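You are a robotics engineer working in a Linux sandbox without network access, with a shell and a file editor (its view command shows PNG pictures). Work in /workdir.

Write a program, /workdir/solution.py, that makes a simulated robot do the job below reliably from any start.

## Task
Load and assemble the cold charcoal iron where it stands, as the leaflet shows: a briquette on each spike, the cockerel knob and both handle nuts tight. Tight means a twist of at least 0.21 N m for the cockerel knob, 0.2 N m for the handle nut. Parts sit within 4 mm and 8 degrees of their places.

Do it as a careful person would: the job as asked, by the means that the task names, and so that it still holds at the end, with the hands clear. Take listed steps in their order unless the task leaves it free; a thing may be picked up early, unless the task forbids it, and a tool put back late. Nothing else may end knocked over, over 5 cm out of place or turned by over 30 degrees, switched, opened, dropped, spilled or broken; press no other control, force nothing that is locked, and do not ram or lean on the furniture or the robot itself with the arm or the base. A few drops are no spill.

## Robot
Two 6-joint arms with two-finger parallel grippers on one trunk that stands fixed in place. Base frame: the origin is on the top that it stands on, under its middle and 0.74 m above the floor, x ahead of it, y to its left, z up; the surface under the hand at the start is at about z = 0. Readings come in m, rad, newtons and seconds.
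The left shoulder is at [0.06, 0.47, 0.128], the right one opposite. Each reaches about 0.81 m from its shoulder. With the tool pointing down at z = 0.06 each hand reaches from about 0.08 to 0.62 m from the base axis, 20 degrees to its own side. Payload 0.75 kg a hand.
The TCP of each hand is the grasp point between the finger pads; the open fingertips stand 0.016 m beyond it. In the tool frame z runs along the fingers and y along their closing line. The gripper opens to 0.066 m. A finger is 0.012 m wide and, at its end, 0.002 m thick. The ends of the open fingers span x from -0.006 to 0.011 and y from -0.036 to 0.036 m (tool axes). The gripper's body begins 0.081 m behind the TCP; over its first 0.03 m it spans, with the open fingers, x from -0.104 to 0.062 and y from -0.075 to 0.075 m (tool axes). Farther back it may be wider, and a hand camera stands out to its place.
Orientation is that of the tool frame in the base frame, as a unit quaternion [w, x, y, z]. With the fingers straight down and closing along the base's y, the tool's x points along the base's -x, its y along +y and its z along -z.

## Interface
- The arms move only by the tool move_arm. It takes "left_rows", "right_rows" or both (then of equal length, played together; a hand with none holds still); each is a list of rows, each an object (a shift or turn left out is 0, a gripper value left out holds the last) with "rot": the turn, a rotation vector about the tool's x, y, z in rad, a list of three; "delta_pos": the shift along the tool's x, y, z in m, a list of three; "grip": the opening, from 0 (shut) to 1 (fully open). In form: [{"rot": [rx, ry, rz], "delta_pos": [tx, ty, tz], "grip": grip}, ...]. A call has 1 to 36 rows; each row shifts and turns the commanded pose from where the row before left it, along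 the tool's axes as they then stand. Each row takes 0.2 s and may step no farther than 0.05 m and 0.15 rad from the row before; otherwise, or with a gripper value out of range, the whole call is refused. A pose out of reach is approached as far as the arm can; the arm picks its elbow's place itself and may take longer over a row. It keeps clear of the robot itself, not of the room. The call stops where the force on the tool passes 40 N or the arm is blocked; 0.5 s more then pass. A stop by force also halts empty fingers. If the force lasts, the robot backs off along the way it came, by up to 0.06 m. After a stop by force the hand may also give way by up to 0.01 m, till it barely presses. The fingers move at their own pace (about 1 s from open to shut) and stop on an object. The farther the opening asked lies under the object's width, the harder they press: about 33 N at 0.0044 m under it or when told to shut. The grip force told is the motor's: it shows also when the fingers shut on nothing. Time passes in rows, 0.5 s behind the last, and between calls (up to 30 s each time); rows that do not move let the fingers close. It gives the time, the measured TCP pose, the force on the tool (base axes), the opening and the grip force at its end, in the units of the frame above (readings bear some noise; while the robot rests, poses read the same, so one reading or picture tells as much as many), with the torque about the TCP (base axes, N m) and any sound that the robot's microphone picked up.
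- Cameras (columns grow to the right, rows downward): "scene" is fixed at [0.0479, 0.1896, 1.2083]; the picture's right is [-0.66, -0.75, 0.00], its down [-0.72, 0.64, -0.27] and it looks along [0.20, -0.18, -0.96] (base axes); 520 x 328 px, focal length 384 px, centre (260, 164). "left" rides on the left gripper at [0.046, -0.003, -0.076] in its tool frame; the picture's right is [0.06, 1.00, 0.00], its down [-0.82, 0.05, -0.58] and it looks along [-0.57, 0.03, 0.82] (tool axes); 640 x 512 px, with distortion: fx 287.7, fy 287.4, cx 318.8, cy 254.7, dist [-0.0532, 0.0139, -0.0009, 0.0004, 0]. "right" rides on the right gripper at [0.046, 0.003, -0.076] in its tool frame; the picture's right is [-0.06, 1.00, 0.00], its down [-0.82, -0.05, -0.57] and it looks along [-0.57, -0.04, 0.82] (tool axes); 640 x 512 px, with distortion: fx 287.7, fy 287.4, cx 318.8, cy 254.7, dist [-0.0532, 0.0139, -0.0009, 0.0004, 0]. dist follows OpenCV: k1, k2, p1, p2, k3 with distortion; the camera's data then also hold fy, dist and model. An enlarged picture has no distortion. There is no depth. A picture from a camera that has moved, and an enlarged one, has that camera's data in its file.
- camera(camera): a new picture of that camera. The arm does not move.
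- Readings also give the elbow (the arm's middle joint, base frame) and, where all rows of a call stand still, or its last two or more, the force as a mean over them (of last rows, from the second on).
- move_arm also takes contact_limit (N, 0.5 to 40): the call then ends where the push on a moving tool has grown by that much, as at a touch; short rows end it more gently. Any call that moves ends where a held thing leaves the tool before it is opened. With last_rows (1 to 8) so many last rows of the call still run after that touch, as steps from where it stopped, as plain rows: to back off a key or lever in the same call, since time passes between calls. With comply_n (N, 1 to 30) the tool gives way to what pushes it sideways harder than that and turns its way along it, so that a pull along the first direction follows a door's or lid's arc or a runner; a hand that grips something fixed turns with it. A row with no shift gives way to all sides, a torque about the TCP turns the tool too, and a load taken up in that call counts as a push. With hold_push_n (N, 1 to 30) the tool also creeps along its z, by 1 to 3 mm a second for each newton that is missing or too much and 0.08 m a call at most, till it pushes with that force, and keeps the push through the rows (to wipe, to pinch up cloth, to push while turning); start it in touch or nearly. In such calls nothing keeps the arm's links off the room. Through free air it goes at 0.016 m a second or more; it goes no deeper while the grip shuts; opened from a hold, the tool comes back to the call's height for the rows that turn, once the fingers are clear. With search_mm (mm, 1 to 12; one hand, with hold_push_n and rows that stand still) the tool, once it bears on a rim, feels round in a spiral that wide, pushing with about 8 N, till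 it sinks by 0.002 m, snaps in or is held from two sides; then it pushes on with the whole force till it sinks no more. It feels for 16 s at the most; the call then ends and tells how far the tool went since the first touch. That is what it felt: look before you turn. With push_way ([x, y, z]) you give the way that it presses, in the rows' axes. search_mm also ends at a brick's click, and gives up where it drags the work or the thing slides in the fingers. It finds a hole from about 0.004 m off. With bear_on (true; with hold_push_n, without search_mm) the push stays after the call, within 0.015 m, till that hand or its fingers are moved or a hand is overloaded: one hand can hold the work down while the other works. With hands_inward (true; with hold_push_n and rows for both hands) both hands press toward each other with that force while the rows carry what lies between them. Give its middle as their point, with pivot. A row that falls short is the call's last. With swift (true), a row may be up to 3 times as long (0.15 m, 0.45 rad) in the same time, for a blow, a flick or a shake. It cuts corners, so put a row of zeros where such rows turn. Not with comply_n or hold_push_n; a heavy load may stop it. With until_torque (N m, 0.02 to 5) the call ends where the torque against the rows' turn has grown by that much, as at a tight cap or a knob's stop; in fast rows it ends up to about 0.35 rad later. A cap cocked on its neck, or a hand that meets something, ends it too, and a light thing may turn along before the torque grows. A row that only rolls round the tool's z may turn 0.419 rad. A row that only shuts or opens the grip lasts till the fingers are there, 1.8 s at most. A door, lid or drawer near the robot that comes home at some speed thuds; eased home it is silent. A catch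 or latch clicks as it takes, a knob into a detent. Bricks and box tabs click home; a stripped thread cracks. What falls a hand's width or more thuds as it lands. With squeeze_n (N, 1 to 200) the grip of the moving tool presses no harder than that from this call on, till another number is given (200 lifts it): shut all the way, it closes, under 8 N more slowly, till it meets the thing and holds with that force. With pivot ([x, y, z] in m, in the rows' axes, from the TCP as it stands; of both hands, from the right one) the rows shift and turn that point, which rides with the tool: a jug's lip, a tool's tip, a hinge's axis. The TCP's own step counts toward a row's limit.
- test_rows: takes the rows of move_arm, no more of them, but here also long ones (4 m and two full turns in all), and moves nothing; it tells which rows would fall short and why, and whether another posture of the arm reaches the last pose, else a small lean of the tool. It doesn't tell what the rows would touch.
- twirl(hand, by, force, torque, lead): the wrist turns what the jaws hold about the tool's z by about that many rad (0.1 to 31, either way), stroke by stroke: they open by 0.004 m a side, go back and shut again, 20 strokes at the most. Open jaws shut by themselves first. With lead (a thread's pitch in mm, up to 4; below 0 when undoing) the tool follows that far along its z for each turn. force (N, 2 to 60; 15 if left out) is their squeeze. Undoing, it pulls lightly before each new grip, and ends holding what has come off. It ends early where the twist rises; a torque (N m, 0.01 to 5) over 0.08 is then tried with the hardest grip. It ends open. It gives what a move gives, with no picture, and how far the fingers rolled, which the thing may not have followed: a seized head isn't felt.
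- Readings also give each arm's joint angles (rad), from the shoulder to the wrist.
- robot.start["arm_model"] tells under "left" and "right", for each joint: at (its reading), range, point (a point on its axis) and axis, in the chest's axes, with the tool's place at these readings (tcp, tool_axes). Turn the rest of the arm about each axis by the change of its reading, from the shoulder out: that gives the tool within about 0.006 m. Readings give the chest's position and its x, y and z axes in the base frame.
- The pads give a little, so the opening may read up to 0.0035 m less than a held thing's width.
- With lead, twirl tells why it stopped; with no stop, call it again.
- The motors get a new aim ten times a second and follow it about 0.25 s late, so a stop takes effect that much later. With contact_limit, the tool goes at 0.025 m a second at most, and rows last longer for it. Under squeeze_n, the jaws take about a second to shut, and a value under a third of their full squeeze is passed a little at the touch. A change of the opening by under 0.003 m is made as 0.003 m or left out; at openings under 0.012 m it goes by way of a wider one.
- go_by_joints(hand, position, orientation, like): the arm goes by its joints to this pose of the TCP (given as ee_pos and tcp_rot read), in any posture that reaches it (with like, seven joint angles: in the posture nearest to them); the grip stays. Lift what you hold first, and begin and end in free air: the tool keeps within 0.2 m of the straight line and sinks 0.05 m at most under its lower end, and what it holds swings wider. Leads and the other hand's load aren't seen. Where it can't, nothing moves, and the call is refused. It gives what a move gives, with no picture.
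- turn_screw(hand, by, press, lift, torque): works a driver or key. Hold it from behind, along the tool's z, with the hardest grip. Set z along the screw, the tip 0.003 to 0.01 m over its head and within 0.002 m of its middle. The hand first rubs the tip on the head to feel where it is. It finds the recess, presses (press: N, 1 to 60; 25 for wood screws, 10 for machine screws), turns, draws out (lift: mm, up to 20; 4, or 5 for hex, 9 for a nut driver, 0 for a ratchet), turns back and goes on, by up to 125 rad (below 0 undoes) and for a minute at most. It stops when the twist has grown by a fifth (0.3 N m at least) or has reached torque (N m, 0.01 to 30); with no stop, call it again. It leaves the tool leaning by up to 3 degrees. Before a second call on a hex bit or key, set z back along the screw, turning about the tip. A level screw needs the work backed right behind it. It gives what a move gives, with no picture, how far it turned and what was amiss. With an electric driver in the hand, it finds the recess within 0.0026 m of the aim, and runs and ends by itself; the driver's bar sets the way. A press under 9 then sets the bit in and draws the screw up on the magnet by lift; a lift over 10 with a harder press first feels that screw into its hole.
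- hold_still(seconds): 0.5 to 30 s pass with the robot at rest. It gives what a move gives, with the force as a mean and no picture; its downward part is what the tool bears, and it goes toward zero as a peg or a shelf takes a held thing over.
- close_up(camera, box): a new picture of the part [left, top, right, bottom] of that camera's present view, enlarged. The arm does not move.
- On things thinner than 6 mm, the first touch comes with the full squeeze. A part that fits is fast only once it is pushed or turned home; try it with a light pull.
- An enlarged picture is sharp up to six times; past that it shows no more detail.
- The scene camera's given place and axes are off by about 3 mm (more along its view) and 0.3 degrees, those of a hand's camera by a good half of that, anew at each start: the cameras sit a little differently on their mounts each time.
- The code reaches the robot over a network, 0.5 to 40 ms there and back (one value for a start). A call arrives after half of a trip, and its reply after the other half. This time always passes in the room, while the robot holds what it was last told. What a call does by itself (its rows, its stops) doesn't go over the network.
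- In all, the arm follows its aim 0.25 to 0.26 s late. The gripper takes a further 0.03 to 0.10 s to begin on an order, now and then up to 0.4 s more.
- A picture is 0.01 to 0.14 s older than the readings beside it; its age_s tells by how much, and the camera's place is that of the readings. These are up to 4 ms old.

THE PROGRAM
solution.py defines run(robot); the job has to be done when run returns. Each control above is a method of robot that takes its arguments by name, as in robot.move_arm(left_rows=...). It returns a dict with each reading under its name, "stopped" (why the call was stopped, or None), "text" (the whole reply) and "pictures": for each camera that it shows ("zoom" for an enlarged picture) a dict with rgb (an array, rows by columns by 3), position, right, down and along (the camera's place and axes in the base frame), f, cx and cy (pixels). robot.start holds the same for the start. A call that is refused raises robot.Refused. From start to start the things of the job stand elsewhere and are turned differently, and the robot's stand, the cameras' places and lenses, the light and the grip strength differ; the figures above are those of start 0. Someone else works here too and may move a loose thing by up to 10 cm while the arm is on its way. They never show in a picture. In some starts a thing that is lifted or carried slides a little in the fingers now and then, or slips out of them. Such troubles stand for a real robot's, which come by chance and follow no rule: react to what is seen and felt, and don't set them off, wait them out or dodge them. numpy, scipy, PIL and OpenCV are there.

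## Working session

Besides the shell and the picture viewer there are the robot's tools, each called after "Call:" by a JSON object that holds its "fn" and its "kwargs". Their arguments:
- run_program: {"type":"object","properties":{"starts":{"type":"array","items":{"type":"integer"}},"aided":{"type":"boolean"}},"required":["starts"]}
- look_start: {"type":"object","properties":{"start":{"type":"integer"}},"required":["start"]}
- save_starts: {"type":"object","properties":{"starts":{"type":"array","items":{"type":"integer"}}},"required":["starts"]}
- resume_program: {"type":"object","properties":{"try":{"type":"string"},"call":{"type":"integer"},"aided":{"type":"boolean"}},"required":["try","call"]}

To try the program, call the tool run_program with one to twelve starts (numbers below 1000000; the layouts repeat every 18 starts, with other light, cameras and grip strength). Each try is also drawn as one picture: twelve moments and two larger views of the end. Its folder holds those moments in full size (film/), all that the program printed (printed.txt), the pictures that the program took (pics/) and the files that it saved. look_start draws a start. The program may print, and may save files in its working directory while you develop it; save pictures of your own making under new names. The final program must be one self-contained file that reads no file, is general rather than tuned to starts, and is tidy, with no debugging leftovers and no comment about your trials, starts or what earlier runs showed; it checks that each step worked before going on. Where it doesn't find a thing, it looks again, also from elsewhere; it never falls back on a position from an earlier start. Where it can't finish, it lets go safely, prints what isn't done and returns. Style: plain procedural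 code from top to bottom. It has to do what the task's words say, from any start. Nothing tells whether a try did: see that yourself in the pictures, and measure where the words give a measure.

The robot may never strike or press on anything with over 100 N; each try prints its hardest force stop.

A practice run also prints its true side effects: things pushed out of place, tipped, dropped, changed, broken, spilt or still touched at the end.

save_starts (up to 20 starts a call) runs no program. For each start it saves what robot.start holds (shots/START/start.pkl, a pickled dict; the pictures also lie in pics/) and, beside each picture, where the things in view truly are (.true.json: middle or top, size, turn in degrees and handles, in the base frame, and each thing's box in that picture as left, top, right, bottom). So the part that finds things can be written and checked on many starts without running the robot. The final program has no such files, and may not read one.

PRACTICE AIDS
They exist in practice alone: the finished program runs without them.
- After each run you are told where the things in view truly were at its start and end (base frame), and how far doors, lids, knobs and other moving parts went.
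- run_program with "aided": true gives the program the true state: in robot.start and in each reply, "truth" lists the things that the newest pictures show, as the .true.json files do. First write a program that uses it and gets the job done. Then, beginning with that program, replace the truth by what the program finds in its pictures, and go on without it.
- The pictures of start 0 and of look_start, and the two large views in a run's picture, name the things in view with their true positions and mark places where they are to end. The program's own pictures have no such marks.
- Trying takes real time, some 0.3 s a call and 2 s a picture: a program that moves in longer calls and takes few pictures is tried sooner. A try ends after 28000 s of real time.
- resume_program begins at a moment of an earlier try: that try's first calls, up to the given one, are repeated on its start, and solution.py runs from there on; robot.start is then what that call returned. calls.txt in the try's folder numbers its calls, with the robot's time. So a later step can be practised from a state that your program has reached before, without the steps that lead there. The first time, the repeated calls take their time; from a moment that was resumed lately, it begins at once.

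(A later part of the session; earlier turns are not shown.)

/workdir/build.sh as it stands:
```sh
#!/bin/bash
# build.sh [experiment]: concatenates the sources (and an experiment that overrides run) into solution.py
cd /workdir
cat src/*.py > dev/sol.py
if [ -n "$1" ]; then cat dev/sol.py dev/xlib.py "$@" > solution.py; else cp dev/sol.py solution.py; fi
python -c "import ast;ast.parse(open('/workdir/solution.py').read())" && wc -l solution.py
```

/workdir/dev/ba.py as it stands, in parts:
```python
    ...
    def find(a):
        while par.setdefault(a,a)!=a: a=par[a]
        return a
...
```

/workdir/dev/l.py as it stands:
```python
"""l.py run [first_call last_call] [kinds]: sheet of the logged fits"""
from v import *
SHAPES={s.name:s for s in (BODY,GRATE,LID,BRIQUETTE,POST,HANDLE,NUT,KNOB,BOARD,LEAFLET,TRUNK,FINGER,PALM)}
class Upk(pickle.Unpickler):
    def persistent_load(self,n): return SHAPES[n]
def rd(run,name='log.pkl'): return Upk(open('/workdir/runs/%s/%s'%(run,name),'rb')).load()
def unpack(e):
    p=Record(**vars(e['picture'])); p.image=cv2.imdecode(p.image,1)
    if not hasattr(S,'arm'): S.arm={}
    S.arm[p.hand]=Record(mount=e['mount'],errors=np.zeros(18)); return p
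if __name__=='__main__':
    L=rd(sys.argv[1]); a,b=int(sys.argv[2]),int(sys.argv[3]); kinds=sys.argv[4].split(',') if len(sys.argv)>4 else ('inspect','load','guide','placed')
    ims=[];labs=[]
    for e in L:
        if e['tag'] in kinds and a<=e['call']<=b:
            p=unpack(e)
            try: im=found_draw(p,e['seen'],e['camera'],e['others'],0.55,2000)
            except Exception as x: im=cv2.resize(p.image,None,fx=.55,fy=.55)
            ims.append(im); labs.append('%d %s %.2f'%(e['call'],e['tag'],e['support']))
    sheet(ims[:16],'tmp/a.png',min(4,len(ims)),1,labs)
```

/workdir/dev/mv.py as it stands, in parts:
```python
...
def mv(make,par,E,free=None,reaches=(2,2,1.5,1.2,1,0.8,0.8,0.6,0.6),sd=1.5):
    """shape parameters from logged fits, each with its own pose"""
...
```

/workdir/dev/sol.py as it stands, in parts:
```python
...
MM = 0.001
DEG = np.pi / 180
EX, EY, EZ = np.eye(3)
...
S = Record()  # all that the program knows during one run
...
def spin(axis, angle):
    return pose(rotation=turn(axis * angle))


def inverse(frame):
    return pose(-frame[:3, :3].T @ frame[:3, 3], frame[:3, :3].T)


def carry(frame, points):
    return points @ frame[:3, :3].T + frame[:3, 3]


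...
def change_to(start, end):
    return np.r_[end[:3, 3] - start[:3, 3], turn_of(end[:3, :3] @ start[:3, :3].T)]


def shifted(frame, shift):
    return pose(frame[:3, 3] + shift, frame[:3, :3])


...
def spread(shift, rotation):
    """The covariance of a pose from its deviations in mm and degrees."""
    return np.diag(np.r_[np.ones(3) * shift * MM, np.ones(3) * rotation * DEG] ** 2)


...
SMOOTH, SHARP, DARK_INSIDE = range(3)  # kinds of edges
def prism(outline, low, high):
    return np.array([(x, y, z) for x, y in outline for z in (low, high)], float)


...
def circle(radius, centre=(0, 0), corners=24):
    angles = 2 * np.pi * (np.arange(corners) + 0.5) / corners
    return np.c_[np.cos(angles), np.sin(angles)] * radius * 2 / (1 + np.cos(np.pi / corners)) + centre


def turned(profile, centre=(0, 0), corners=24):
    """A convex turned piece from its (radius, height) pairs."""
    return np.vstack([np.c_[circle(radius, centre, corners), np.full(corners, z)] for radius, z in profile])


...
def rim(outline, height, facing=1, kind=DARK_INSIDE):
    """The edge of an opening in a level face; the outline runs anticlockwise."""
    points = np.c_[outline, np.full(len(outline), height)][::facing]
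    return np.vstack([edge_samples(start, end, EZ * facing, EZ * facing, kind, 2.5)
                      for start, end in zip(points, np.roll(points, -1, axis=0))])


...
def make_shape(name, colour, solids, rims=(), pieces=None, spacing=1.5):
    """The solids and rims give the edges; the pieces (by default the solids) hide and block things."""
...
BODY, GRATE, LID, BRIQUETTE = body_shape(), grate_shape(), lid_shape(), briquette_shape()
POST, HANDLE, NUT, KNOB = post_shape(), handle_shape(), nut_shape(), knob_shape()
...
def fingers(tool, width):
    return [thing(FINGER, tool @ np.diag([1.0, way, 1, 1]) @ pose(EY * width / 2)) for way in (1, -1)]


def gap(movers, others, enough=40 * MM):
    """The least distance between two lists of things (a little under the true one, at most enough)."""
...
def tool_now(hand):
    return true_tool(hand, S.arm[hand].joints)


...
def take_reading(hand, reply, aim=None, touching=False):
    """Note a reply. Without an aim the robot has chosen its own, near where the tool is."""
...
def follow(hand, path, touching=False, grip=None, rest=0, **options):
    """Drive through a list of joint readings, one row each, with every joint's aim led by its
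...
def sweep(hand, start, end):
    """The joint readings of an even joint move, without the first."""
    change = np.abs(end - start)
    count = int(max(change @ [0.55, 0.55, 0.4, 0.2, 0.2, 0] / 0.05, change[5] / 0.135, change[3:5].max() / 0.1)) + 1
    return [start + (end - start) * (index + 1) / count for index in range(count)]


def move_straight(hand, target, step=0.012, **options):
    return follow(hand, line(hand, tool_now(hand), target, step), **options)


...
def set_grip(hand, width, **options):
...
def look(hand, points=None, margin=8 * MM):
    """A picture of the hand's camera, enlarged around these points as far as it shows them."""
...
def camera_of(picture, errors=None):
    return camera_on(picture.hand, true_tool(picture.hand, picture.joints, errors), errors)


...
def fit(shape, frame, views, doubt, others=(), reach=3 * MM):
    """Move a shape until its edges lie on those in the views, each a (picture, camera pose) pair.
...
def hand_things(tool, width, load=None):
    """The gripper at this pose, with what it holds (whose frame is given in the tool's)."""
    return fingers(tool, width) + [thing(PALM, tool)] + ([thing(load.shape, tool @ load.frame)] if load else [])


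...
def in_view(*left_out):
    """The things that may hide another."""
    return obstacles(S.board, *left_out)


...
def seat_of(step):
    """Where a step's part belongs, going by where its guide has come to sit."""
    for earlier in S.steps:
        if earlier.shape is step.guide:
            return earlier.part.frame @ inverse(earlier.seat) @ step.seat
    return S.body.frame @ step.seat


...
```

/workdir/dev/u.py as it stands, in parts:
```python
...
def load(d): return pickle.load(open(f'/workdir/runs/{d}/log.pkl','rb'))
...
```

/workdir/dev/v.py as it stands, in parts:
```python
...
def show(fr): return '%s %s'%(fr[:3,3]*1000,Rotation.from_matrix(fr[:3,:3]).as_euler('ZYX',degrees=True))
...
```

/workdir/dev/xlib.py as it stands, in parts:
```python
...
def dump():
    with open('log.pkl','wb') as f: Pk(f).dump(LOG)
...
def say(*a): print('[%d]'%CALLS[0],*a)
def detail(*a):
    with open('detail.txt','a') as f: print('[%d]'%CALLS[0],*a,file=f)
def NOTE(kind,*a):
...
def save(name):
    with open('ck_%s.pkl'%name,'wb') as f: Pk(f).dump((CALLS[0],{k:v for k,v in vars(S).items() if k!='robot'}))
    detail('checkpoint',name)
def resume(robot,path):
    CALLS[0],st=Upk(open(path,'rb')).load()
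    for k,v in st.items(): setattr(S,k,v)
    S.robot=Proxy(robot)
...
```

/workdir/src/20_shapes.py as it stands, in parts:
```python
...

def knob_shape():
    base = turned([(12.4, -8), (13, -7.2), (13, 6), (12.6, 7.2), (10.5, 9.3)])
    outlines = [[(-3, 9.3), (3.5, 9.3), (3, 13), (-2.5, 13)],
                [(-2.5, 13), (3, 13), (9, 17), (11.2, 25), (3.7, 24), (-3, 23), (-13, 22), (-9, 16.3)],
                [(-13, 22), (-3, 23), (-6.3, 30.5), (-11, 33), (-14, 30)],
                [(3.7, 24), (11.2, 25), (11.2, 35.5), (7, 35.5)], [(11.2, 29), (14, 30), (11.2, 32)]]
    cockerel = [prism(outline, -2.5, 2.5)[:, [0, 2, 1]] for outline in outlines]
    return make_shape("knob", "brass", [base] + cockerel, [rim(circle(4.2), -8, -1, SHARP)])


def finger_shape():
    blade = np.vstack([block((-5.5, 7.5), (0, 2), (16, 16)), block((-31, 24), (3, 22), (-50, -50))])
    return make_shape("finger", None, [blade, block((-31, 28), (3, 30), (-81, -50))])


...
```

```bash
cd /workdir && export OMP_NUM_THREADS=1 OPENBLAS_NUM_THREADS=1 && cat > dev/t20.py <<'E'
from mv import *
V=dict(a=(3.7,9),b=(2.7,13.8),c=(9,18),d=(10.8,24),e=(11.2,30),f=(14.1,31),g=(11.2,33),h=(11,35.7),i=(6.9,35.7),j=(6.,31),k=(3.3,24),l=(-3.3,24),m=(-6.1,31.3),n=(-11,34),o=(-13.8,30.3),p=(-12.4,22.2),q=(-8.6,16.7),r=(-2.3,13.8),s=(-3.2,9))
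par=dict(rb=12.2,zf=7.3,rt=12.2,zt=10,ch=1.2,t=2.6,hole=4.3)
for k,v in V.items(): par[k+'x'],par[k+'z']=v
def make(rb,zf,rt,zt,ch,t,hole,**v):
    base=turned([(rb,-8),(12.9,-7),(12.9,zf)]); top=turned([(rt,zf),(rt,zt-ch),(rt-ch,zt)])
    v['az']=v['sz']=zt
    outs=[[(v[c+'x'],v[c+'z']) for c in w] for w in ('abrs','bcdklpqr','lmnop','deghik','efg')]
    return make_shape('knob','brass',[base,top]+[prism(o,-t,t)[:,[0,2,1]] for o in outs],[rim(circle(hole),-8,-1,SHARP)])
E=[e for e in rd('014_start0') if e['tag'] in ('inspect','load')]
mv(make,par,E,[k for k in par if k not in('az','sz','rb','hz','iz','jx','jz','fx','ox')],reaches=(2,2,1.5,1.5,1.2,1.2,1,1,0.8,0.8,0.6,0.6))
E
python dev/t20.py
```

```text
zf=7.7(0.0) rt=12.9(0.0) zt=9.4(0.0) ch=1.5(0.0) t=2.6(0.0) hole=4.3(0.0) ax=3.8(0.1) bx=2.6(0.1) bz=13.6(0.1) cx=9.2(0.1) cz=17.9(0.1) dx=10.7(0.1) dz=23.7(0.4) ex=11.2(0.1) ez=30.1(0.1) fz=30.7(0.1) gx=11.1(1.2) gz=32.9(0.9) hx=11.0(0.0) ix=6.8(0.0) kx=3.3(0.0) kz=24.3(0.1) lx=-3.5(0.5) lz=23.9(1.4) mx=-6.0(0.0) mz=30.8(0.1) nx=-11.0(0.0) nz=33.9(0.1) oz=30.0(0.1) px=-12.6(0.1) pz=21.7(0.1) qx=-8.8(0.1) qz=16.2(0.1) rx=-2.4(0.1) rz=13.3(0.1) sx=-3.6(0.1)
found [0.96, 0.94, 0.96, 0.94, 0.97, 0.97, 0.96, 0.94]
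[ 0.1  0.  -0.6 -0.7  0.4  0.2] z 23.4 tilt 110.5
[ 0.2  0.  -0.3  0.6  0.8 -0.1] z 7.7 tilt 70.2
[ 0.2  0.  -0.2  0.1  0.8 -0. ] z 7.5 tilt 70.3
[ 0.1 -1.4 -0.7 -1.4 -3.6  0.5] z 22.2 tilt 105.6
[ 0.2 -1.5 -0.6 -1.5 -1.8 -0.2] z 22.5 tilt 105.7
[-0.2 -0.1  0.2 -0.5  0.2  0.4] z 13.0 tilt 120.4
[-0.2 -0.   0.   0.3  0.2  0. ] z 12.7 tilt 119.7
[ 0.1  0.  -0.8 -0.3  0.  -0.4] z 16.6 tilt 0.3
```

View /workdir/tmp/a.png

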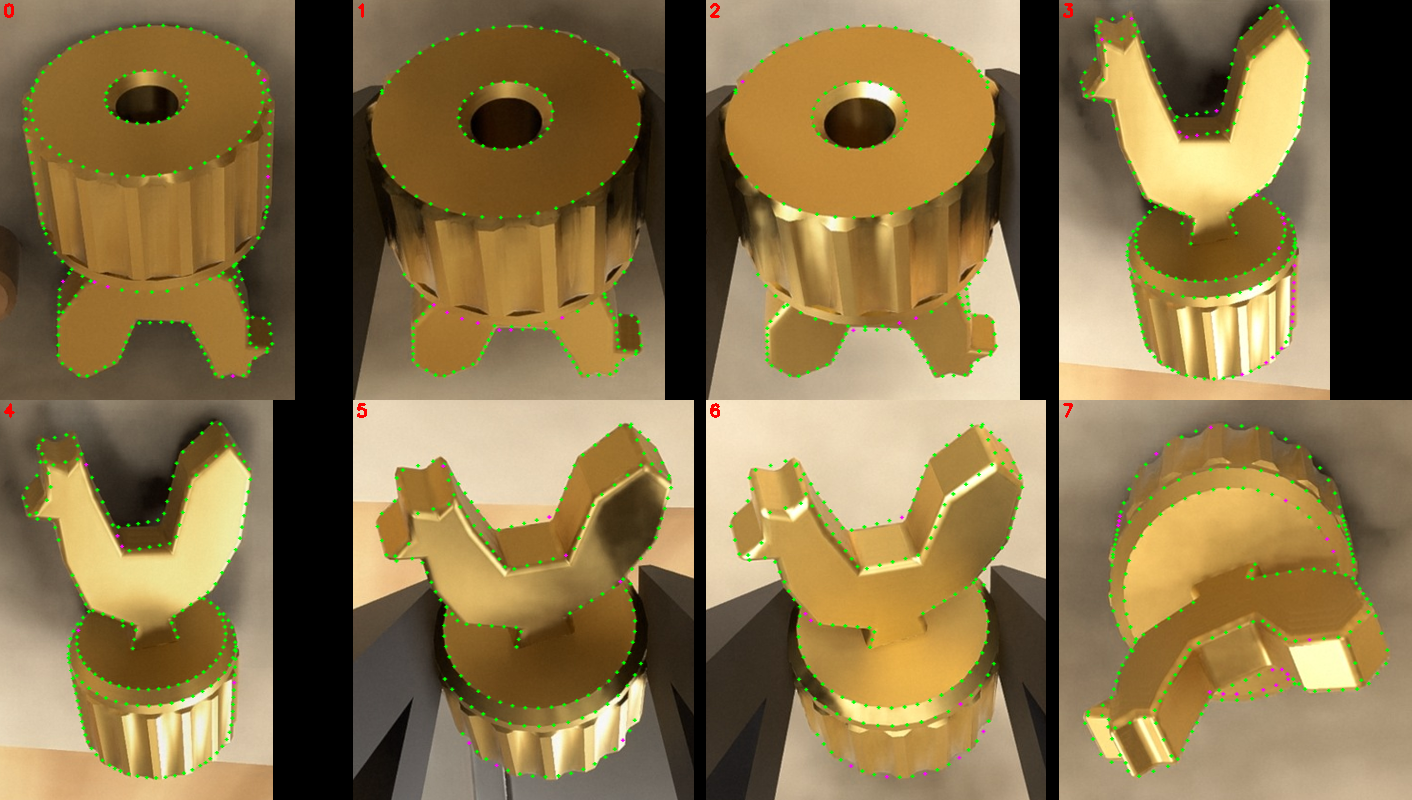

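```bash
cd /workdir && python - <<'E'
import re
s=open('src/20_shapes.py').read()
a=s.index('def knob_shape'); b=s.index('def finger_shape')
s=s[:a]+'''def knob_shape():
    base = turned([(12.2, -8), (12.9, -7), (12.9, 7.8), (11.4, 9.4)])
    outlines = [[(-3.6, 9.4), (3.7, 9.4), (2.6, 13.5), (-2.4, 13.5)],
                [(-2.4, 13.5), (2.6, 13.5), (9.2, 17.9), (10.7, 23.8), (-3.5, 23.8), (-12.6, 21.7), (-8.8, 16.2)],
                [(-12.6, 21.7), (-3.5, 23.8), (-6, 30.8), (-11, 33.9), (-13.8, 30)],
                [(3.3, 23.8), (10.7, 23.8), (11.2, 30), (11, 35.7), (6.8, 35.7)], [(11.2, 29.8), (14.1, 30.7), (11.1, 33)]]
    cockerel = [prism(outline, -2.6, 2.6)[:, [0, 2, 1]] for outline in outlines]
    return make_shape("knob", "brass", [base] + cockerel, [rim(circle(4.3), -8, -1, SHARP)])


'''+s[b:]
open('src/20_shapes.py','w').write(s)
E
./build.sh dev/x5.py
```

```text
1633 solution.py
```

Call:
{"fn": "resume_program", "kwargs": {"try": "013_start0", "call": 316}}

```text
start 0: the program ran to its end; ended at 538 s after 58 calls; force stops 1, the hardest at 40 N; side effects: none; picture: runs/015_start0/film.png
truly, at the start (base frame, m): fire grate middle [0.255, 0.219, 0.033], turned 61.0 degrees; charcoal briquette middle [0.25, -0.225, 0.029], turned -90.0 degrees; charcoal briquette middle [0.211, -0.377, 0.029], turned -133.0 degrees; charcoal briquette middle [0.128, -0.284, 0.021], turned -117.0 degrees; charcoal briquette middle [0.31, -0.225, 0.029], turned -90.0 degrees; charcoal briquette middle [0.298, -0.336, 0.029], turned -107.0 degrees; charcoal briquette middle [0.182, -0.267, 0.012], turned 52.0 degrees; iron lid middle [0.422, 0.177, 0.056], turned -90.0 degrees; handle post middle [0.5, -0.042, 0.036], turned -136.0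 degrees; handle post middle [0.409, -0.045, 0.036], turned -70.0 degrees; wooden handle middle [0.515, -0.385, 0.017], turned -25.0 degrees; cockerel knob middle [0.447, -0.095, 0.018], turned 104.0 degrees; handle nut middle [0.435, -0.202, 0.016], turned -15.0 degrees; handle nut middle [0.382, -0.303, 0.016], turned -136.0 degrees; teal t-shirt middle [0.389, 0.459, 0.036], its own corners (two of the hem, then the upper outer ends) [[0.385, 0.538, 0.005], [0.393, 0.466, 0.005], [0.291, 0.41, 0.005], [0.466, 0.514, 0.005]], the middle of its top edge [0.366, 0.375, 0.009], 21% lying open; washing tray middle [0.38, 0.462, 0.03], turned -90.0 degrees
truly, at the end (base frame, m): iron lid middle [0.341, -0.05, 0.121], turned -83.0 degrees; handle post middle [0.5, -0.042, 0.035], turned -136.0 degrees; handle post middle [0.409, -0.045, 0.035], turned -70.0 degrees; wooden handle middle [0.515, -0.384, 0.017], turned -26.0 degrees; cockerel knob middle [0.35, -0.14, 0.105], turned -160.0 degrees; handle nut middle [0.435, -0.202, 0.016], turned -15.0 degrees; handle nut middle [0.382, -0.303, 0.016], turned -136.0 degrees; charcoal iron body middle [0.34, -0.051, 0.048], turned -83.0 degrees; beige work board middle [0.36, -0.05, 0.011], turned -90.0 degrees; teal t-shirt middle [0.389, 0.459, 0.036], its own corners (two of the hem, then the upper outer ends) [[0.385, 0.538, 0.005], [0.393, 0.466, 0.005], [0.291, 0.41, 0.005], [0.466, 0.514, 0.005]], the middle of its top edge [0.366, 0.375, 0.009], 21% lying open; washing tray middle [0.38, 0.462, 0.03], turned -90.0 degrees; leaflet middle [0.628, -0.027, 0.133], turned -90.0 degrees; leaflet middle [0.443, 0.832, 0.453], turned -90.0 degrees
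[374] Trouble the arm was stopped on its way
```

```bash
cd /workdir && cat runs/015_start0/detail.txt; tail -22 runs/015_start0/calls.txt | cut -c1-260
```

```text
[316] MOVE knob right pitch -110 cost 9.4 [ 433. -101.   23.] tilt 110 -> [ 280. -380.] tilt 110
[320] inspect knob [-0.3 -0.1  0.5 -1.1 -0.2  0.4] sup 0.92 len 231
[328] grip knob [0.7 0.1 0.7] [ 0.   0.1 -0.4  0.  -0.2  0.4] 25.1
[330] load knob [-0.2 -0.2 -0.3  0.1  0.1  0.6] sup 0.95 len 170
[332] load knob [ 0.   0.   0.  -0.  -0.1 -0.1] sup 0.97 len 170
[334] down knob [ 1.  -1.6 -3.  -0.2  0.3  0.2]
[336] MOVE knob right pitch 67 cost 8.9 [ 281. -382.   23.] tilt 110 -> [ 340. -380.] tilt 25
[338] inspect knob [-4.1  2.   0.4 -0.5  2.2 -3.9] sup 0.97 len 276
[344] grip knob [ 0.1  0.4 -0.5] [ 0.4  0.4  0.1 -0.3  0.6  0.1] 25.4
[346] load knob [ 0.8 -0.3  0.7 -0.8  1.6  1.7] sup 0.97 len 239
[348] load knob [-0.1  0.  -0.1 -0.5 -0.4  0.1] sup 0.96 len 239
[350] down knob [-0.9  0.4 -0.4  0.6  0.  -0.1]
[352] MOVE knob right pitch 0 cost 3.0 [ 339. -379.   16.] tilt 0 FINAL
[354] inspect knob [ 1.1 -3.6  1.  -0.   0.  -3.5] sup 0.94 len 250
[361] grip knob [-1.2 -0.5 -1.6] [ 0.8 -0.1  1.8  0.1 -0.2  0.3] 25.1
[363] load knob [ 0.5 -0.2  0.7  0.   0.1  1.1] sup 0.92 len 222
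[365] guide body [ 0.4  0.1 -0.  -0.  -0.  -0. ] sup 0.62 len 39
[366] load knob [-0.1  0.   0.1  0.1 -0.2 -0.7] sup 0.94 len 228
[368] entry knob [0.2 0.3 1.7] [-0.1 -0.4  0.3 -0.2  0.1  0.2]
[368] held [ 1.2 -0.2  2.5  0.1 -0.1  0.4] above seat [-0.1 -0.4  6.3 -0.2  0.1  0.2]
[368] checkpoint t368
[369] STOPPED twirl the twist at the wrist rose to the torque asked for
[369] twirl {'hand': 'right', 'by': 12.5, 'force': 15, 'torque': 0.26, 'lead': 1.0} t: 533.5

[369] tool moved [  -1.    -8.5    2.3   -0.9   -1.3 -104.1] -0.3859203843458217 1.428888868268775 0.0558 [-9.5, -19.0, 7.7] [1.46, -0.55, 0.49]
[370] inspect knob [10.3 10.8 -2.4  0.   0.1 16.4] sup 0.71 len 249
[370] above seat [-1.9 -7.4  8.5  0.   0.   0. ]
[373] placed knob [ 2.   2.6 -0.3 -0.5 -1.7  2.7] sup 0.45 len 238
[373] checkpoint 8
[373] MOVE post right pitch 25 cost 1.6 [408. -47.  36.] tilt 0 FINAL
[374] STOPPED move_arm stopped in row 5 (right hand): the force on the tool passed its limit at 40 N (the readings are from after the stop); the commanded pose is now the measured one
353 497.0 s move_arm
354 497.0 s close_up
355 497.9 s move_arm
356 499.2 s move_arm
357 499.9 s move_arm
358 500.6 s move_arm
359 501.3 s move_arm
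360 502.0 s move_arm
361 502.9 s move_arm
362 504.0 s move_arm
363 504.0 s close_up
364 508.8 s move_arm
365 508.8 s close_up
366 508.9 s close_up
367 509.7 s move_arm
368 510.8 s move_arm
369 533.5 s twirl
370 533.5 s close_up
371 534.6 s move_arm
372 535.9 s move_arm
373 535.9 s close_up
374 537.9 s move_arm
```

View /workdir/runs/015_start0/film.png

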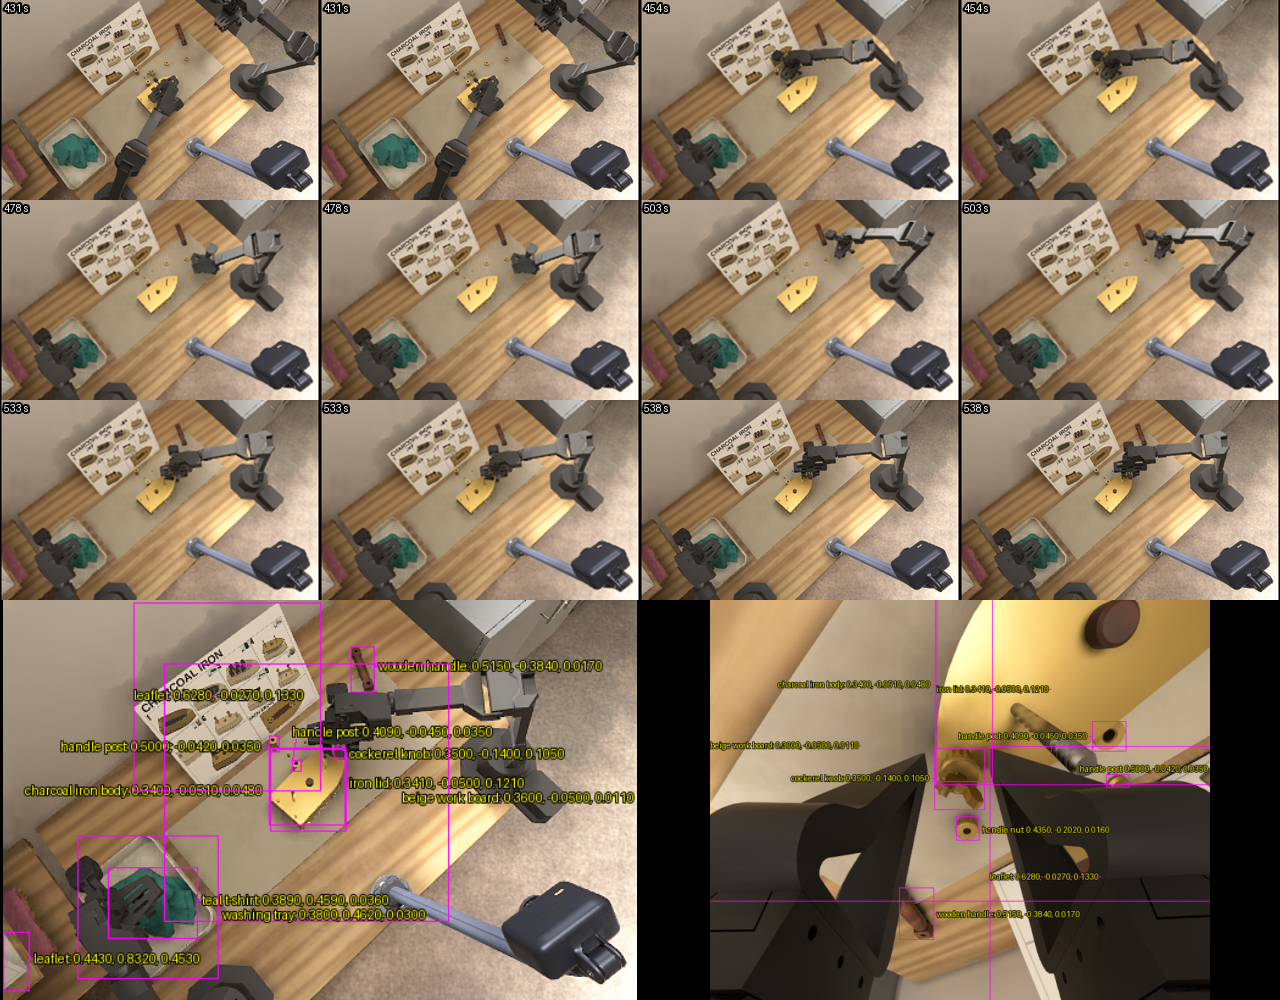

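```bash
cd /workdir && export OMP_NUM_THREADS=1 OPENBLAS_NUM_THREADS=1 && cat > dev/t21.py <<'E'
from l import *
c,st=rd('015_start0','ck_t368.pkl')
for k,v in st.items(): setattr(S,k,v)
hand='right'; arm=S.arm[hand]; print(arm.joints,arm.lead*1000)
lid=[p for p in S.parts if p.shape is LID]
for dz in (0,-6):
  for w in (26,34,56):
    print(dz,w,[int(gap(hand_things(shifted(tool_now(hand),EZ*dz*MM)@spin(EZ,a*DEG),w*MM),lid,20*MM)*1000) for a in range(-180,180,10)])
print(show(inverse(S.body.frame)@tool_now(hand)))
E
python dev/t21.py; cat > dev/x6.py <<'E'
def roll_to(hand,angle,**k):
    j=S.arm[hand].joints; g=np.r_[j[:5],angle]
    return follow(hand,sweep(hand,j,g),**k)
def run(robot):
    try:
        resume(robot,'/workdir/runs/015_start0/ck_t368.pkl')
        hand='right'; arm=S.arm[hand]; part=arm.load.part; step=S.steps[8]; seat=seat_of(step)
        lid=[p for p in S.parts if p.shape is LID]
        def above(): return (tool_now(hand)@arm.load.frame)[2,3]-seat[2,3]
        for k in range(3):
            r=move_straight(hand,shifted(tool_now(hand),-EZ*2*MM),0.002,touching=True)
            detail('lowered',above(),r[hand+'_wrist_force'],arm.lead*1000)
        low=shifted(tool_now(hand),-EZ*above())
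        free=[a for a in np.arange(-1.4,1.41,0.05) if gap(fingers(low@spin(EZ,a),0.034),lid,20*MM)>2.5*MM]
        detail('free',str(np.round(free,2)))
        lo=hi=0
        while any(abs(a-(lo-0.05))<0.01 for a in free): lo-=0.05
        while any(abs(a-(hi+0.05))<0.01 for a in free): hi+=0.05
        lo+=arm.joints[5]; hi+=arm.joints[5]
        total=0
        for k in range(40):
            a=arm.joints[5]
            r=roll_to(hand,hi,touching=True,until_torque=0.1)
            total+=arm.joints[5]-a
            detail(k,'turned %.2f'%(total/6.283),r[hand+'_wrist_force'],r[hand+'_wrist_torque'],'lead',arm.lead,'w',arm.width,(tool_now(hand)[:3,3]-low[:3,3]))
            if k%3==0 or r['stopped']:
                tool=tool_now(hand); p=look(hand,carry(tool@arm.load.frame,KNOB.corners))
                g=[tool@arm.load.frame@spin(EZ,y*DEG) for y in range(0,360,20)]
                seen=max((fit(KNOB,x,[(p,camera_of(p))],spread((1,1,3),(1,1,10)),in_view(part)) for x in g),key=merit)
                NOTE('inspect',part,seen,seat,p); arm.load.frame=inverse(tool)@seen.frame
            if r['stopped']: detail(r['text'][:300]); save('s%d'%CALLS[0]); break
            set_grip(hand,0.034); roll_to(hand,lo); set_grip(hand,0,squeeze_n=15)
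    except Trouble as e: say('Trouble',e)
    finally: dump()
E
./build.sh dev/x6.py
```

```text
[ 0.9   0.26  1.65 -0.02  1.21 -0.39] [-1.94 11.91  8.15  2.94 -7.16  1.23]
0 26 [9, 9, 5, 0, -4, -2, 0, 0, 0, -1, -4, -4, 1, 4, 9, 12, 12, 12, 10, 7, 3, -2, -5, -2, 0, 0, 0, -1, -4, -1, 4, 9, 9, 8, 7, 8]
0 34 [9, 10, 5, 0, -4, -6, -3, -3, -3, -5, -8, -4, 1, 4, 7, 12, 12, 12, 10, 7, 3, -2, -7, -6, -3, -3, -3, -5, -7, -1, 4, 8, 9, 8, 7, 8]
0 56 [9, 10, 5, 0, -6, -11, -12, -12, -12, -12, -10, -4, 1, 4, 11, 12, 12, 12, 12, 9, 2, -2, -9, -11, -12, -12, -12, -12, -8, -1, 4, 9, 9, 8, 7, 8]
-6 26 [4, 6, 5, 0, -4, -2, 0, 0, 0, -1, -4, -4, 1, 4, 6, 6, 6, 6, 6, 6, 3, -2, -5, -2, 0, 0, 0, -1, -4, -1, 4, 6, 4, 3, 3, 3]
-6 34 [4, 6, 5, 0, -4, -6, -4, -3, -3, -5, -8, -4, 1, 4, 6, 6, 6, 6, 6, 6, 3, -2, -7, -6, -4, -3, -3, -5, -7, -1, 4, 6, 4, 3, 3, 3]
-6 56 [4, 6, 5, 0, -6, -11, -13, -13, -13, -13, -10, -4, 1, 6, 6, 6, 6, 6, 6, 6, 2, -2, -9, -11, -13, -13, -13, -13, -8, -1, 4, 6, 4, 3, 3, 3]
[107.05   0.53  97.31] [-19.37  -0.26 179.88]
1641 solution.py
```

Call:
{"fn": "resume_program", "kwargs": {"try": "015_start0", "call": 368}}

```text
start 0: the program ran to its end; ended at 765 s after 135 calls; force stops 0; side effects: iron latch is still touched; picture: runs/016_start0/film.png
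truly, at the start (base frame, m): fire grate middle [0.255, 0.219, 0.033], turned 61.0 degrees; charcoal briquette middle [0.25, -0.225, 0.029], turned -90.0 degrees; charcoal briquette middle [0.211, -0.377, 0.029], turned -133.0 degrees; charcoal briquette middle [0.128, -0.284, 0.021], turned -117.0 degrees; charcoal briquette middle [0.31, -0.225, 0.029], turned -90.0 degrees; charcoal briquette middle [0.298, -0.336, 0.029], turned -107.0 degrees; charcoal briquette middle [0.182, -0.267, 0.012], turned 52.0 degrees; iron lid middle [0.422, 0.177, 0.056], turned -90.0 degrees; handle post middle [0.5, -0.042, 0.036], turned -136.0 degrees; handle post middle [0.409, -0.045, 0.036], turned -70.0 degrees; wooden handle middle [0.515, -0.385, 0.017], turned -25.0 degrees; cockerel knob middle [0.447, -0.095, 0.018], turned 104.0 degrees; handle nut middle [0.435, -0.202, 0.016], turned -15.0 degrees; handle nut middle [0.382, -0.303, 0.016], turned -136.0 degrees; teal t-shirt middle [0.389, 0.459, 0.036], its own corners (two of the hem, then the upper outer ends) [[0.385, 0.538, 0.005], [0.393, 0.466, 0.005], [0.291, 0.41, 0.005], [0.466, 0.514, 0.005]], the middle of its top edge [0.366, 0.375, 0.009], 21% lying open; washing tray middle [0.38, 0.462, 0.03], turned -90.0 degrees
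truly, at the end (base frame, m): iron lid middle [0.326, -0.059, 0.122], turned -90.0 degrees; handle post middle [0.5, -0.042, 0.036], turned -136.0 degrees; handle post middle [0.409, -0.045, 0.036], turned -70.0 degrees; wooden handle middle [0.516, -0.384, 0.017], turned -26.0 degrees; cockerel knob middle [0.325, -0.148, 0.099], turned -101.0 degrees; handle nut middle [0.435, -0.202, 0.016], turned -15.0 degrees; handle nut middle [0.382, -0.303, 0.016], turned -136.0 degrees; charcoal iron body middle [0.325, -0.058, 0.049], turned -90.0 degrees; beige work board middle [0.36, -0.05, 0.011], turned -90.0 degrees; teal t-shirt middle [0.389, 0.459, 0.036], its own corners (two of the hem, then the upper outer ends) [[0.385, 0.538, 0.005], [0.393, 0.466, 0.005], [0.291, 0.41, 0.005], [0.466, 0.514, 0.005]], the middle of its top edge [0.366, 0.375, 0.009], 21% lying open; washing tray middle [0.38, 0.462, 0.03], turned -90.0 degrees; leaflet middle [0.628, -0.027, 0.133], turned -90.0 degrees; leaflet middle [0.443, 0.832, 0.453], turned -90.0 degrees
```

```bash
cd /workdir && cut -c1-170 runs/016_start0/detail.txt
```

```text
[369] lowered 0.006388334668093465 [0.2, -0.1, 11.0] [ -1.4  12.8  13.4   1.7 -12.1   2.2]
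[370] lowered 0.006388334668093465 [-0.7, -0.2, 7.4] [-1.6 14.7 10.2  1.6 -8.8  2.2]
[371] lowered 0.006388334668093465 [-0.1, -0.2, 9.5] [-1.7 14.7 10.2  1.6 -8.8  2.2]
[371] free [-0.9 -0.9 -0.8 -0.8 -0.8 -0.7 -0.7 -0.6 -0.6 -0.5 -0.5 -0.4 -0.3 -0.3 -0.2 -0.2 -0.1 -0.1 -0.1  0.   0.1  0.1  0.1  0.2  0.2  0.3  0.3]
[372] 0 turned 0.05 [-3.9, -5.9, 1.6] [0.15, -0.14, 0.08] lead [ 0.  0.  0. -0. -0.  0.] w 0.0248 [ 0. -0.  0.]
[373] inspect knob [ -0.4  -0.3   6.2  -0.2  -0.1 -27.1] sup 0.95 len 242
[377] 1 turned 0.26 [-3.9, -5.6, -0.8] [0.38, -0.07, 0.04] lead [-0.  0.  0.  0. -0.  0.] w 0.0257 [-0. -0.  0.]
[381] 2 turned 0.47 [-1.5, -2.8, 0.4] [0.26, -0.05, 0.03] lead [-0.  0.  0.  0. -0.  0.] w 0.0251 [-0. -0.  0.]
[385] 3 turned 0.67 [-1.6, -3.1, 0.1] [0.38, -0.18, -0.01] lead [-0.  0.  0.  0.  0.  0.] w 0.0257 [-0. -0.  0.]
[386] inspect knob [ -0.6  -0.6   5.7   0.1   0.3 109.9] sup 0.93 len 246
[390] 4 turned 0.88 [-0.6, -0.8, 0.0] [0.31, -0.06, 0.02] lead [-0.  0.  0. -0.  0.  0.] w 0.0251 [-0. -0.  0.]
[394] 5 turned 1.08 [0.5, 1.1, 0.0] [0.09, 0.15, -0.01] lead [ 0.  0.  0. -0.  0.  0.] w 0.0257 [-0. -0.  0.]
[398] 6 turned 1.29 [1.6, -1.0, 0.5] [0.2, 0.03, -0.03] lead [ 0.  0.  0. -0.  0.  0.] w 0.0251 [-0. -0.  0.]
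[399] inspect knob [  -0.7   -0.7    5.    -0.4   -0.1 -111. ] sup 0.95 len 200
[403] 7 turned 1.50 [-1.0, -1.0, -0.5] [0.31, -0.04, 0.04] lead [-0.  0.  0.  0.  0.  0.] w 0.0254 [-0. -0.  0.]
[407] 8 turned 1.70 [0.1, -0.2, 0.3] [0.18, 0.03, 0.02] lead [ 0.  0.  0. -0.  0.  0.] w 0.0254 [-0. -0.  0.]
[411] 9 turned 1.91 [-0.3, -1.3, -0.4] [0.27, -0.02, 0.02] lead [-0.  0.  0. -0.  0.  0.] w 0.0257 [-0. -0.  0.]
[412] inspect knob [-0.6 -0.5  4.4 -0.2 -0.  24.9] sup 0.93 len 214
[416] 10 turned 2.12 [-1.3, -1.6, -1.0] [0.27, -0.08, 0.04] lead [-0.  0.  0. -0. -0.  0.] w 0.0254 [-0. -0.  0.]
[420] 11 turned 2.32 [2.9, 3.2, 0.7] [-0.19, 0.32, 0.04] lead [-0.  0.  0.  0. -0.  0.] w 0.0254 [-0. -0.  0.]
[424] 12 turned 2.53 [-0.3, -0.8, -0.5] [0.32, -0.11, 0.01] lead [-0.  0.  0. -0.  0.  0.] w 0.0257 [-0. -0.  0.]
[425] inspect knob [ -0.7  -0.3   3.6   0.1   0.2 165.6] sup 0.96 len 248
[429] 13 turned 2.74 [-1.7, -0.6, 0.2] [0.32, -0.07, -0.01] lead [-0.  0.  0.  0.  0.  0.] w 0.0254 [-0. -0.  0.]
[433] 14 turned 2.94 [-2.9, -5.9, -0.5] [0.32, -0.06, 0.04] lead [-0.  0.  0.  0.  0.  0.] w 0.0254 [-0. -0.  0.]
[437] 15 turned 3.15 [2.4, 1.4, 0.9] [-0.13, 0.3, 0.03] lead [-0.  0.  0.  0.  0.  0.] w 0.0254 [-0. -0.  0.]
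[438] inspect knob [ -0.6  -0.6   3.2  -0.2  -0.1 -55. ] sup 0.94 len 227
[442] 16 turned 3.35 [2.4, 3.0, 0.6] [-0.1, 0.34, 0.03] lead [ 0.  0.  0. -0.  0.  0.] w 0.0257 [-0. -0.  0.]
[446] 17 turned 3.56 [1.6, 1.9, -0.1] [-0.09, 0.33, 0.04] lead [-0.  0.  0.  0.  0.  0.] w 0.0251 [-0. -0.  0.]
[450] 18 turned 3.77 [-3.7, -4.2, 0.5] [0.32, -0.17, 0.03] lead [-0.  0.  0. -0.  0.  0.] w 0.0257 [-0. -0.  0.]
[451] inspect knob [-0.5 -0.3  2.2 -0.1  0.3 80.5] sup 0.96 len 223
[455] 19 turned 3.97 [1.9, 2.8, 1.3] [-0.11, 0.32, 0.01] lead [-0.  0.  0.  0.  0.  0.] w 0.0251 [-0. -0.  0.]
[459] 20 turned 4.18 [3.0, 2.5, 1.3] [-0.13, 0.31, 0.02] lead [-0.  0.  0.  0.  0.  0.] w 0.0257 [-0. -0.  0.]
[463] 21 turned 4.38 [-0.3, 0.0, -0.5] [0.21, 0.05, 0.01] lead [-0.  0.  0.  0. -0.  0.] w 0.0251 [-0. -0.  0.]
[464] inspect knob [  -0.5   -0.3    1.4   -0.8   -0.1 -139.3] sup 0.96 len 210
[468] 22 turned 4.59 [-0.7, -1.7, -0.3] [0.35, -0.1, 0.05] lead [-0.  0.  0.  0. -0.  0.] w 0.0257 [-0. -0.  0.]
[472] 23 turned 4.80 [-0.3, 0.0, 0.5] [0.25, -0.01, 0.03] lead [-0.  0.  0. -0. -0.  0.] w 0.0254 [-0. -0.  0.]
[476] 24 turned 5.00 [0.6, 0.3, -0.1] [0.14, -0.03, 0.04] lead [-0.  0.  0. -0. -0.  0.] w 0.0254 [-0. -0.  0.]
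[477] inspect knob [-1.1 -0.4  1.2 -0.2  0.2 -2.4] sup 0.97 len 227
[481] 25 turned 5.21 [-1.2, -1.0, -0.2] [0.35, -0.08, 0.03] lead [-0.  0.  0. -0.  0.  0.] w 0.0254 [-0. -0.  0.]
[485] 26 turned 5.42 [0.4, 0.2, 0.1] [0.23, -0.09, 0.07] lead [-0.  0.  0. -0.  0.  0.] w 0.0254 [-0. -0.  0.]
[489] 27 turned 5.62 [-3.7, -5.0, -1.0] [0.32, -0.12, -0.03] lead [-0.  0.  0. -0.  0.  0.] w 0.0257 [-0. -0.  0.]
[490] inspect knob [ -1.1  -0.6   0.9   0.2   0.2 136.7] sup 0.95 len 225
[494] 28 turned 5.83 [6.7, 6.7, 2.2] [-0.18, 0.33, 0.01] lead [-0.  0.  0.  0.  0.  0.] w 0.0251 [-0. -0.  0.]
[498] 29 turned 6.03 [3.8, 4.8, 0.9] [-0.09, 0.09, 0.13] lead [-0.  0.  0. -0.  0.  0.] w 0.0257 [-0. -0.  0.]
[502] STOPPED move_arm stopped in row 6 (right hand): the torque grew by the amount asked; the commanded pose is now the measured one
[502] 30 turned 6.12 [-2.3, -2.6, -0.4] [0.19, -0.12, -0.09] lead [0. 0. 0. 0. 0. 0.] w 0.0251 [-0. -0.  0.]
[503] inspect knob [-0.5 -0.5  0.7 -0.2  0.  -9.9] sup 0.95 len 220
[503] t: 764.6
left_ee_pos: [0.297, 0.4245, 0.3002]
left_tcp_rot: [-0.005, -0.011, 1.0, 0.006]
left_wrist_force: [0.8, -1.2, 0.2]
left_wrist_torque: [-0.02, 0.01, -0.04]
left_width: 0.0264
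left_grip_force: 0.0
left_joint angles: [0.199, -0.353, 0.0, 1.688, -0.01, 1.819, 0.216]
left_elbow: [0.013, 0.479, 0
[503] checkpoint s503
```

```bash
cd /workdir && cat > dev/x7.py <<'E'
def roll_to(hand,angle,**k):
    j=S.arm[hand].joints; g=np.r_[j[:5],angle]
    return follow(hand,sweep(hand,j,g),**k)
def run(robot):
    try:
        resume(robot,'/workdir/runs/016_start0/ck_s503.pkl')
        np.set_printoptions(precision=3)
        hand='right'; arm=S.arm[hand]; part=arm.load.part; step=S.steps[8]; seat=seat_of(step)
        frame=tool_now(hand)@arm.load.frame; f0=frame
        set_grip(hand,0.034); roll_to(hand,arm.joints[5]-0.5); set_grip(hand,0,squeeze_n=200)
        r=S.robot.move_arm(right_rows=[{}]*6); detail(r['text'][r['text'].find('right_ee'):][:600]); detail(str({k:v for k,v in r.items() if k.startswith('right')}))
        j0=arm.joints[5]; cmd=0
        for k in range(36):
            r=S.robot.move_arm(right_rows=[{'rot':[0,0,0.02]}]+[{}]*5); cmd+=0.02; take_reading(hand,r)
            p=look(hand,carry(frame,KNOB.corners))
            seen=fit(KNOB,frame,[(p,camera_of(p))],spread((1,1,1),(1,1,5)),in_view(part)); frame=seen.frame
            detail(k,'cmd %.3f joint %.3f cam %.4f knob %.3f'%(cmd,arm.joints[5]-j0,p.joints[5]-j0,-change_to(f0,frame)[5]),r[hand+'_wrist_torque'],r[hand+'_wrist_force'],'z %.1f'%((frame[2,3]-seat[2,3])*1000),'xy',(frame[:2,3]-seat[:2,3]),r[hand+'_grip_force'])
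    except Trouble as e: say('Trouble',e)
    finally: dump()
E
./build.sh dev/x7.py
```

```text
1626 solution.py
```

Call:
{"fn": "resume_program", "kwargs": {"try": "016_start0", "call": 503}}

```text
start 0: the program ran to its end; ended at 833 s after 76 calls; force stops 0; side effects: iron latch is still touched; picture: runs/017_start0/film.png
truly, at the start (base frame, m): fire grate middle [0.255, 0.219, 0.033], turned 61.0 degrees; charcoal briquette middle [0.25, -0.225, 0.029], turned -90.0 degrees; charcoal briquette middle [0.211, -0.377, 0.029], turned -133.0 degrees; charcoal briquette middle [0.128, -0.284, 0.021], turned -117.0 degrees; charcoal briquette middle [0.31, -0.225, 0.029], turned -90.0 degrees; charcoal briquette middle [0.298, -0.336, 0.029], turned -107.0 degrees; charcoal briquette middle [0.182, -0.267, 0.012], turned 52.0 degrees; iron lid middle [0.422, 0.177, 0.056], turned -90.0 degrees; handle post middle [0.5, -0.042, 0.036], turned -136.0 degrees; handle post middle [0.409, -0.045, 0.036], turned -70.0 degrees; wooden handle middle [0.515, -0.385, 0.017], turned -25.0 degrees; cockerel knob middle [0.447, -0.095, 0.018], turned 104.0 degrees; handle nut middle [0.435, -0.202, 0.016], turned -15.0 degrees; handle nut middle [0.382, -0.303, 0.016], turned -136.0 degrees; teal t-shirt middle [0.389, 0.459, 0.036], its own corners (two of the hem, then the upper outer ends) [[0.385, 0.538, 0.005], [0.393, 0.466, 0.005], [0.291, 0.41, 0.005], [0.466, 0.514, 0.005]], the middle of its top edge [0.366, 0.375, 0.009], 21% lying open; washing tray middle [0.38, 0.462, 0.03], turned -90.0 degrees
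truly, at the end (base frame, m): iron lid middle [0.326, -0.058, 0.121], turned -90.0 degrees; handle post middle [0.5, -0.042, 0.035], turned -136.0 degrees; handle post middle [0.409, -0.045, 0.035], turned -70.0 degrees; wooden handle middle [0.516, -0.383, 0.017], turned -27.0 degrees; cockerel knob middle [0.325, -0.147, 0.099], turned -105.0 degrees; handle nut middle [0.435, -0.202, 0.016], turned -15.0 degrees; charcoal iron body middle [0.325, -0.057, 0.048], turned -90.0 degrees; beige work board middle [0.36, -0.049, 0.011], turned -90.0 degrees; teal t-shirt middle [0.389, 0.459, 0.036], its own corners (two of the hem, then the upper outer ends) [[0.385, 0.538, 0.005], [0.393, 0.466, 0.005], [0.291, 0.41, 0.005], [0.466, 0.514, 0.005]], the middle of its top edge [0.366, 0.375, 0.009], 21% lying open; washing tray middle [0.38, 0.462, 0.03], turned -90.0 degrees; leaflet middle [0.628, -0.027, 0.133], turned -90.0 degrees; leaflet middle [0.443, 0.832, 0.453], turned -90.0 degrees
```

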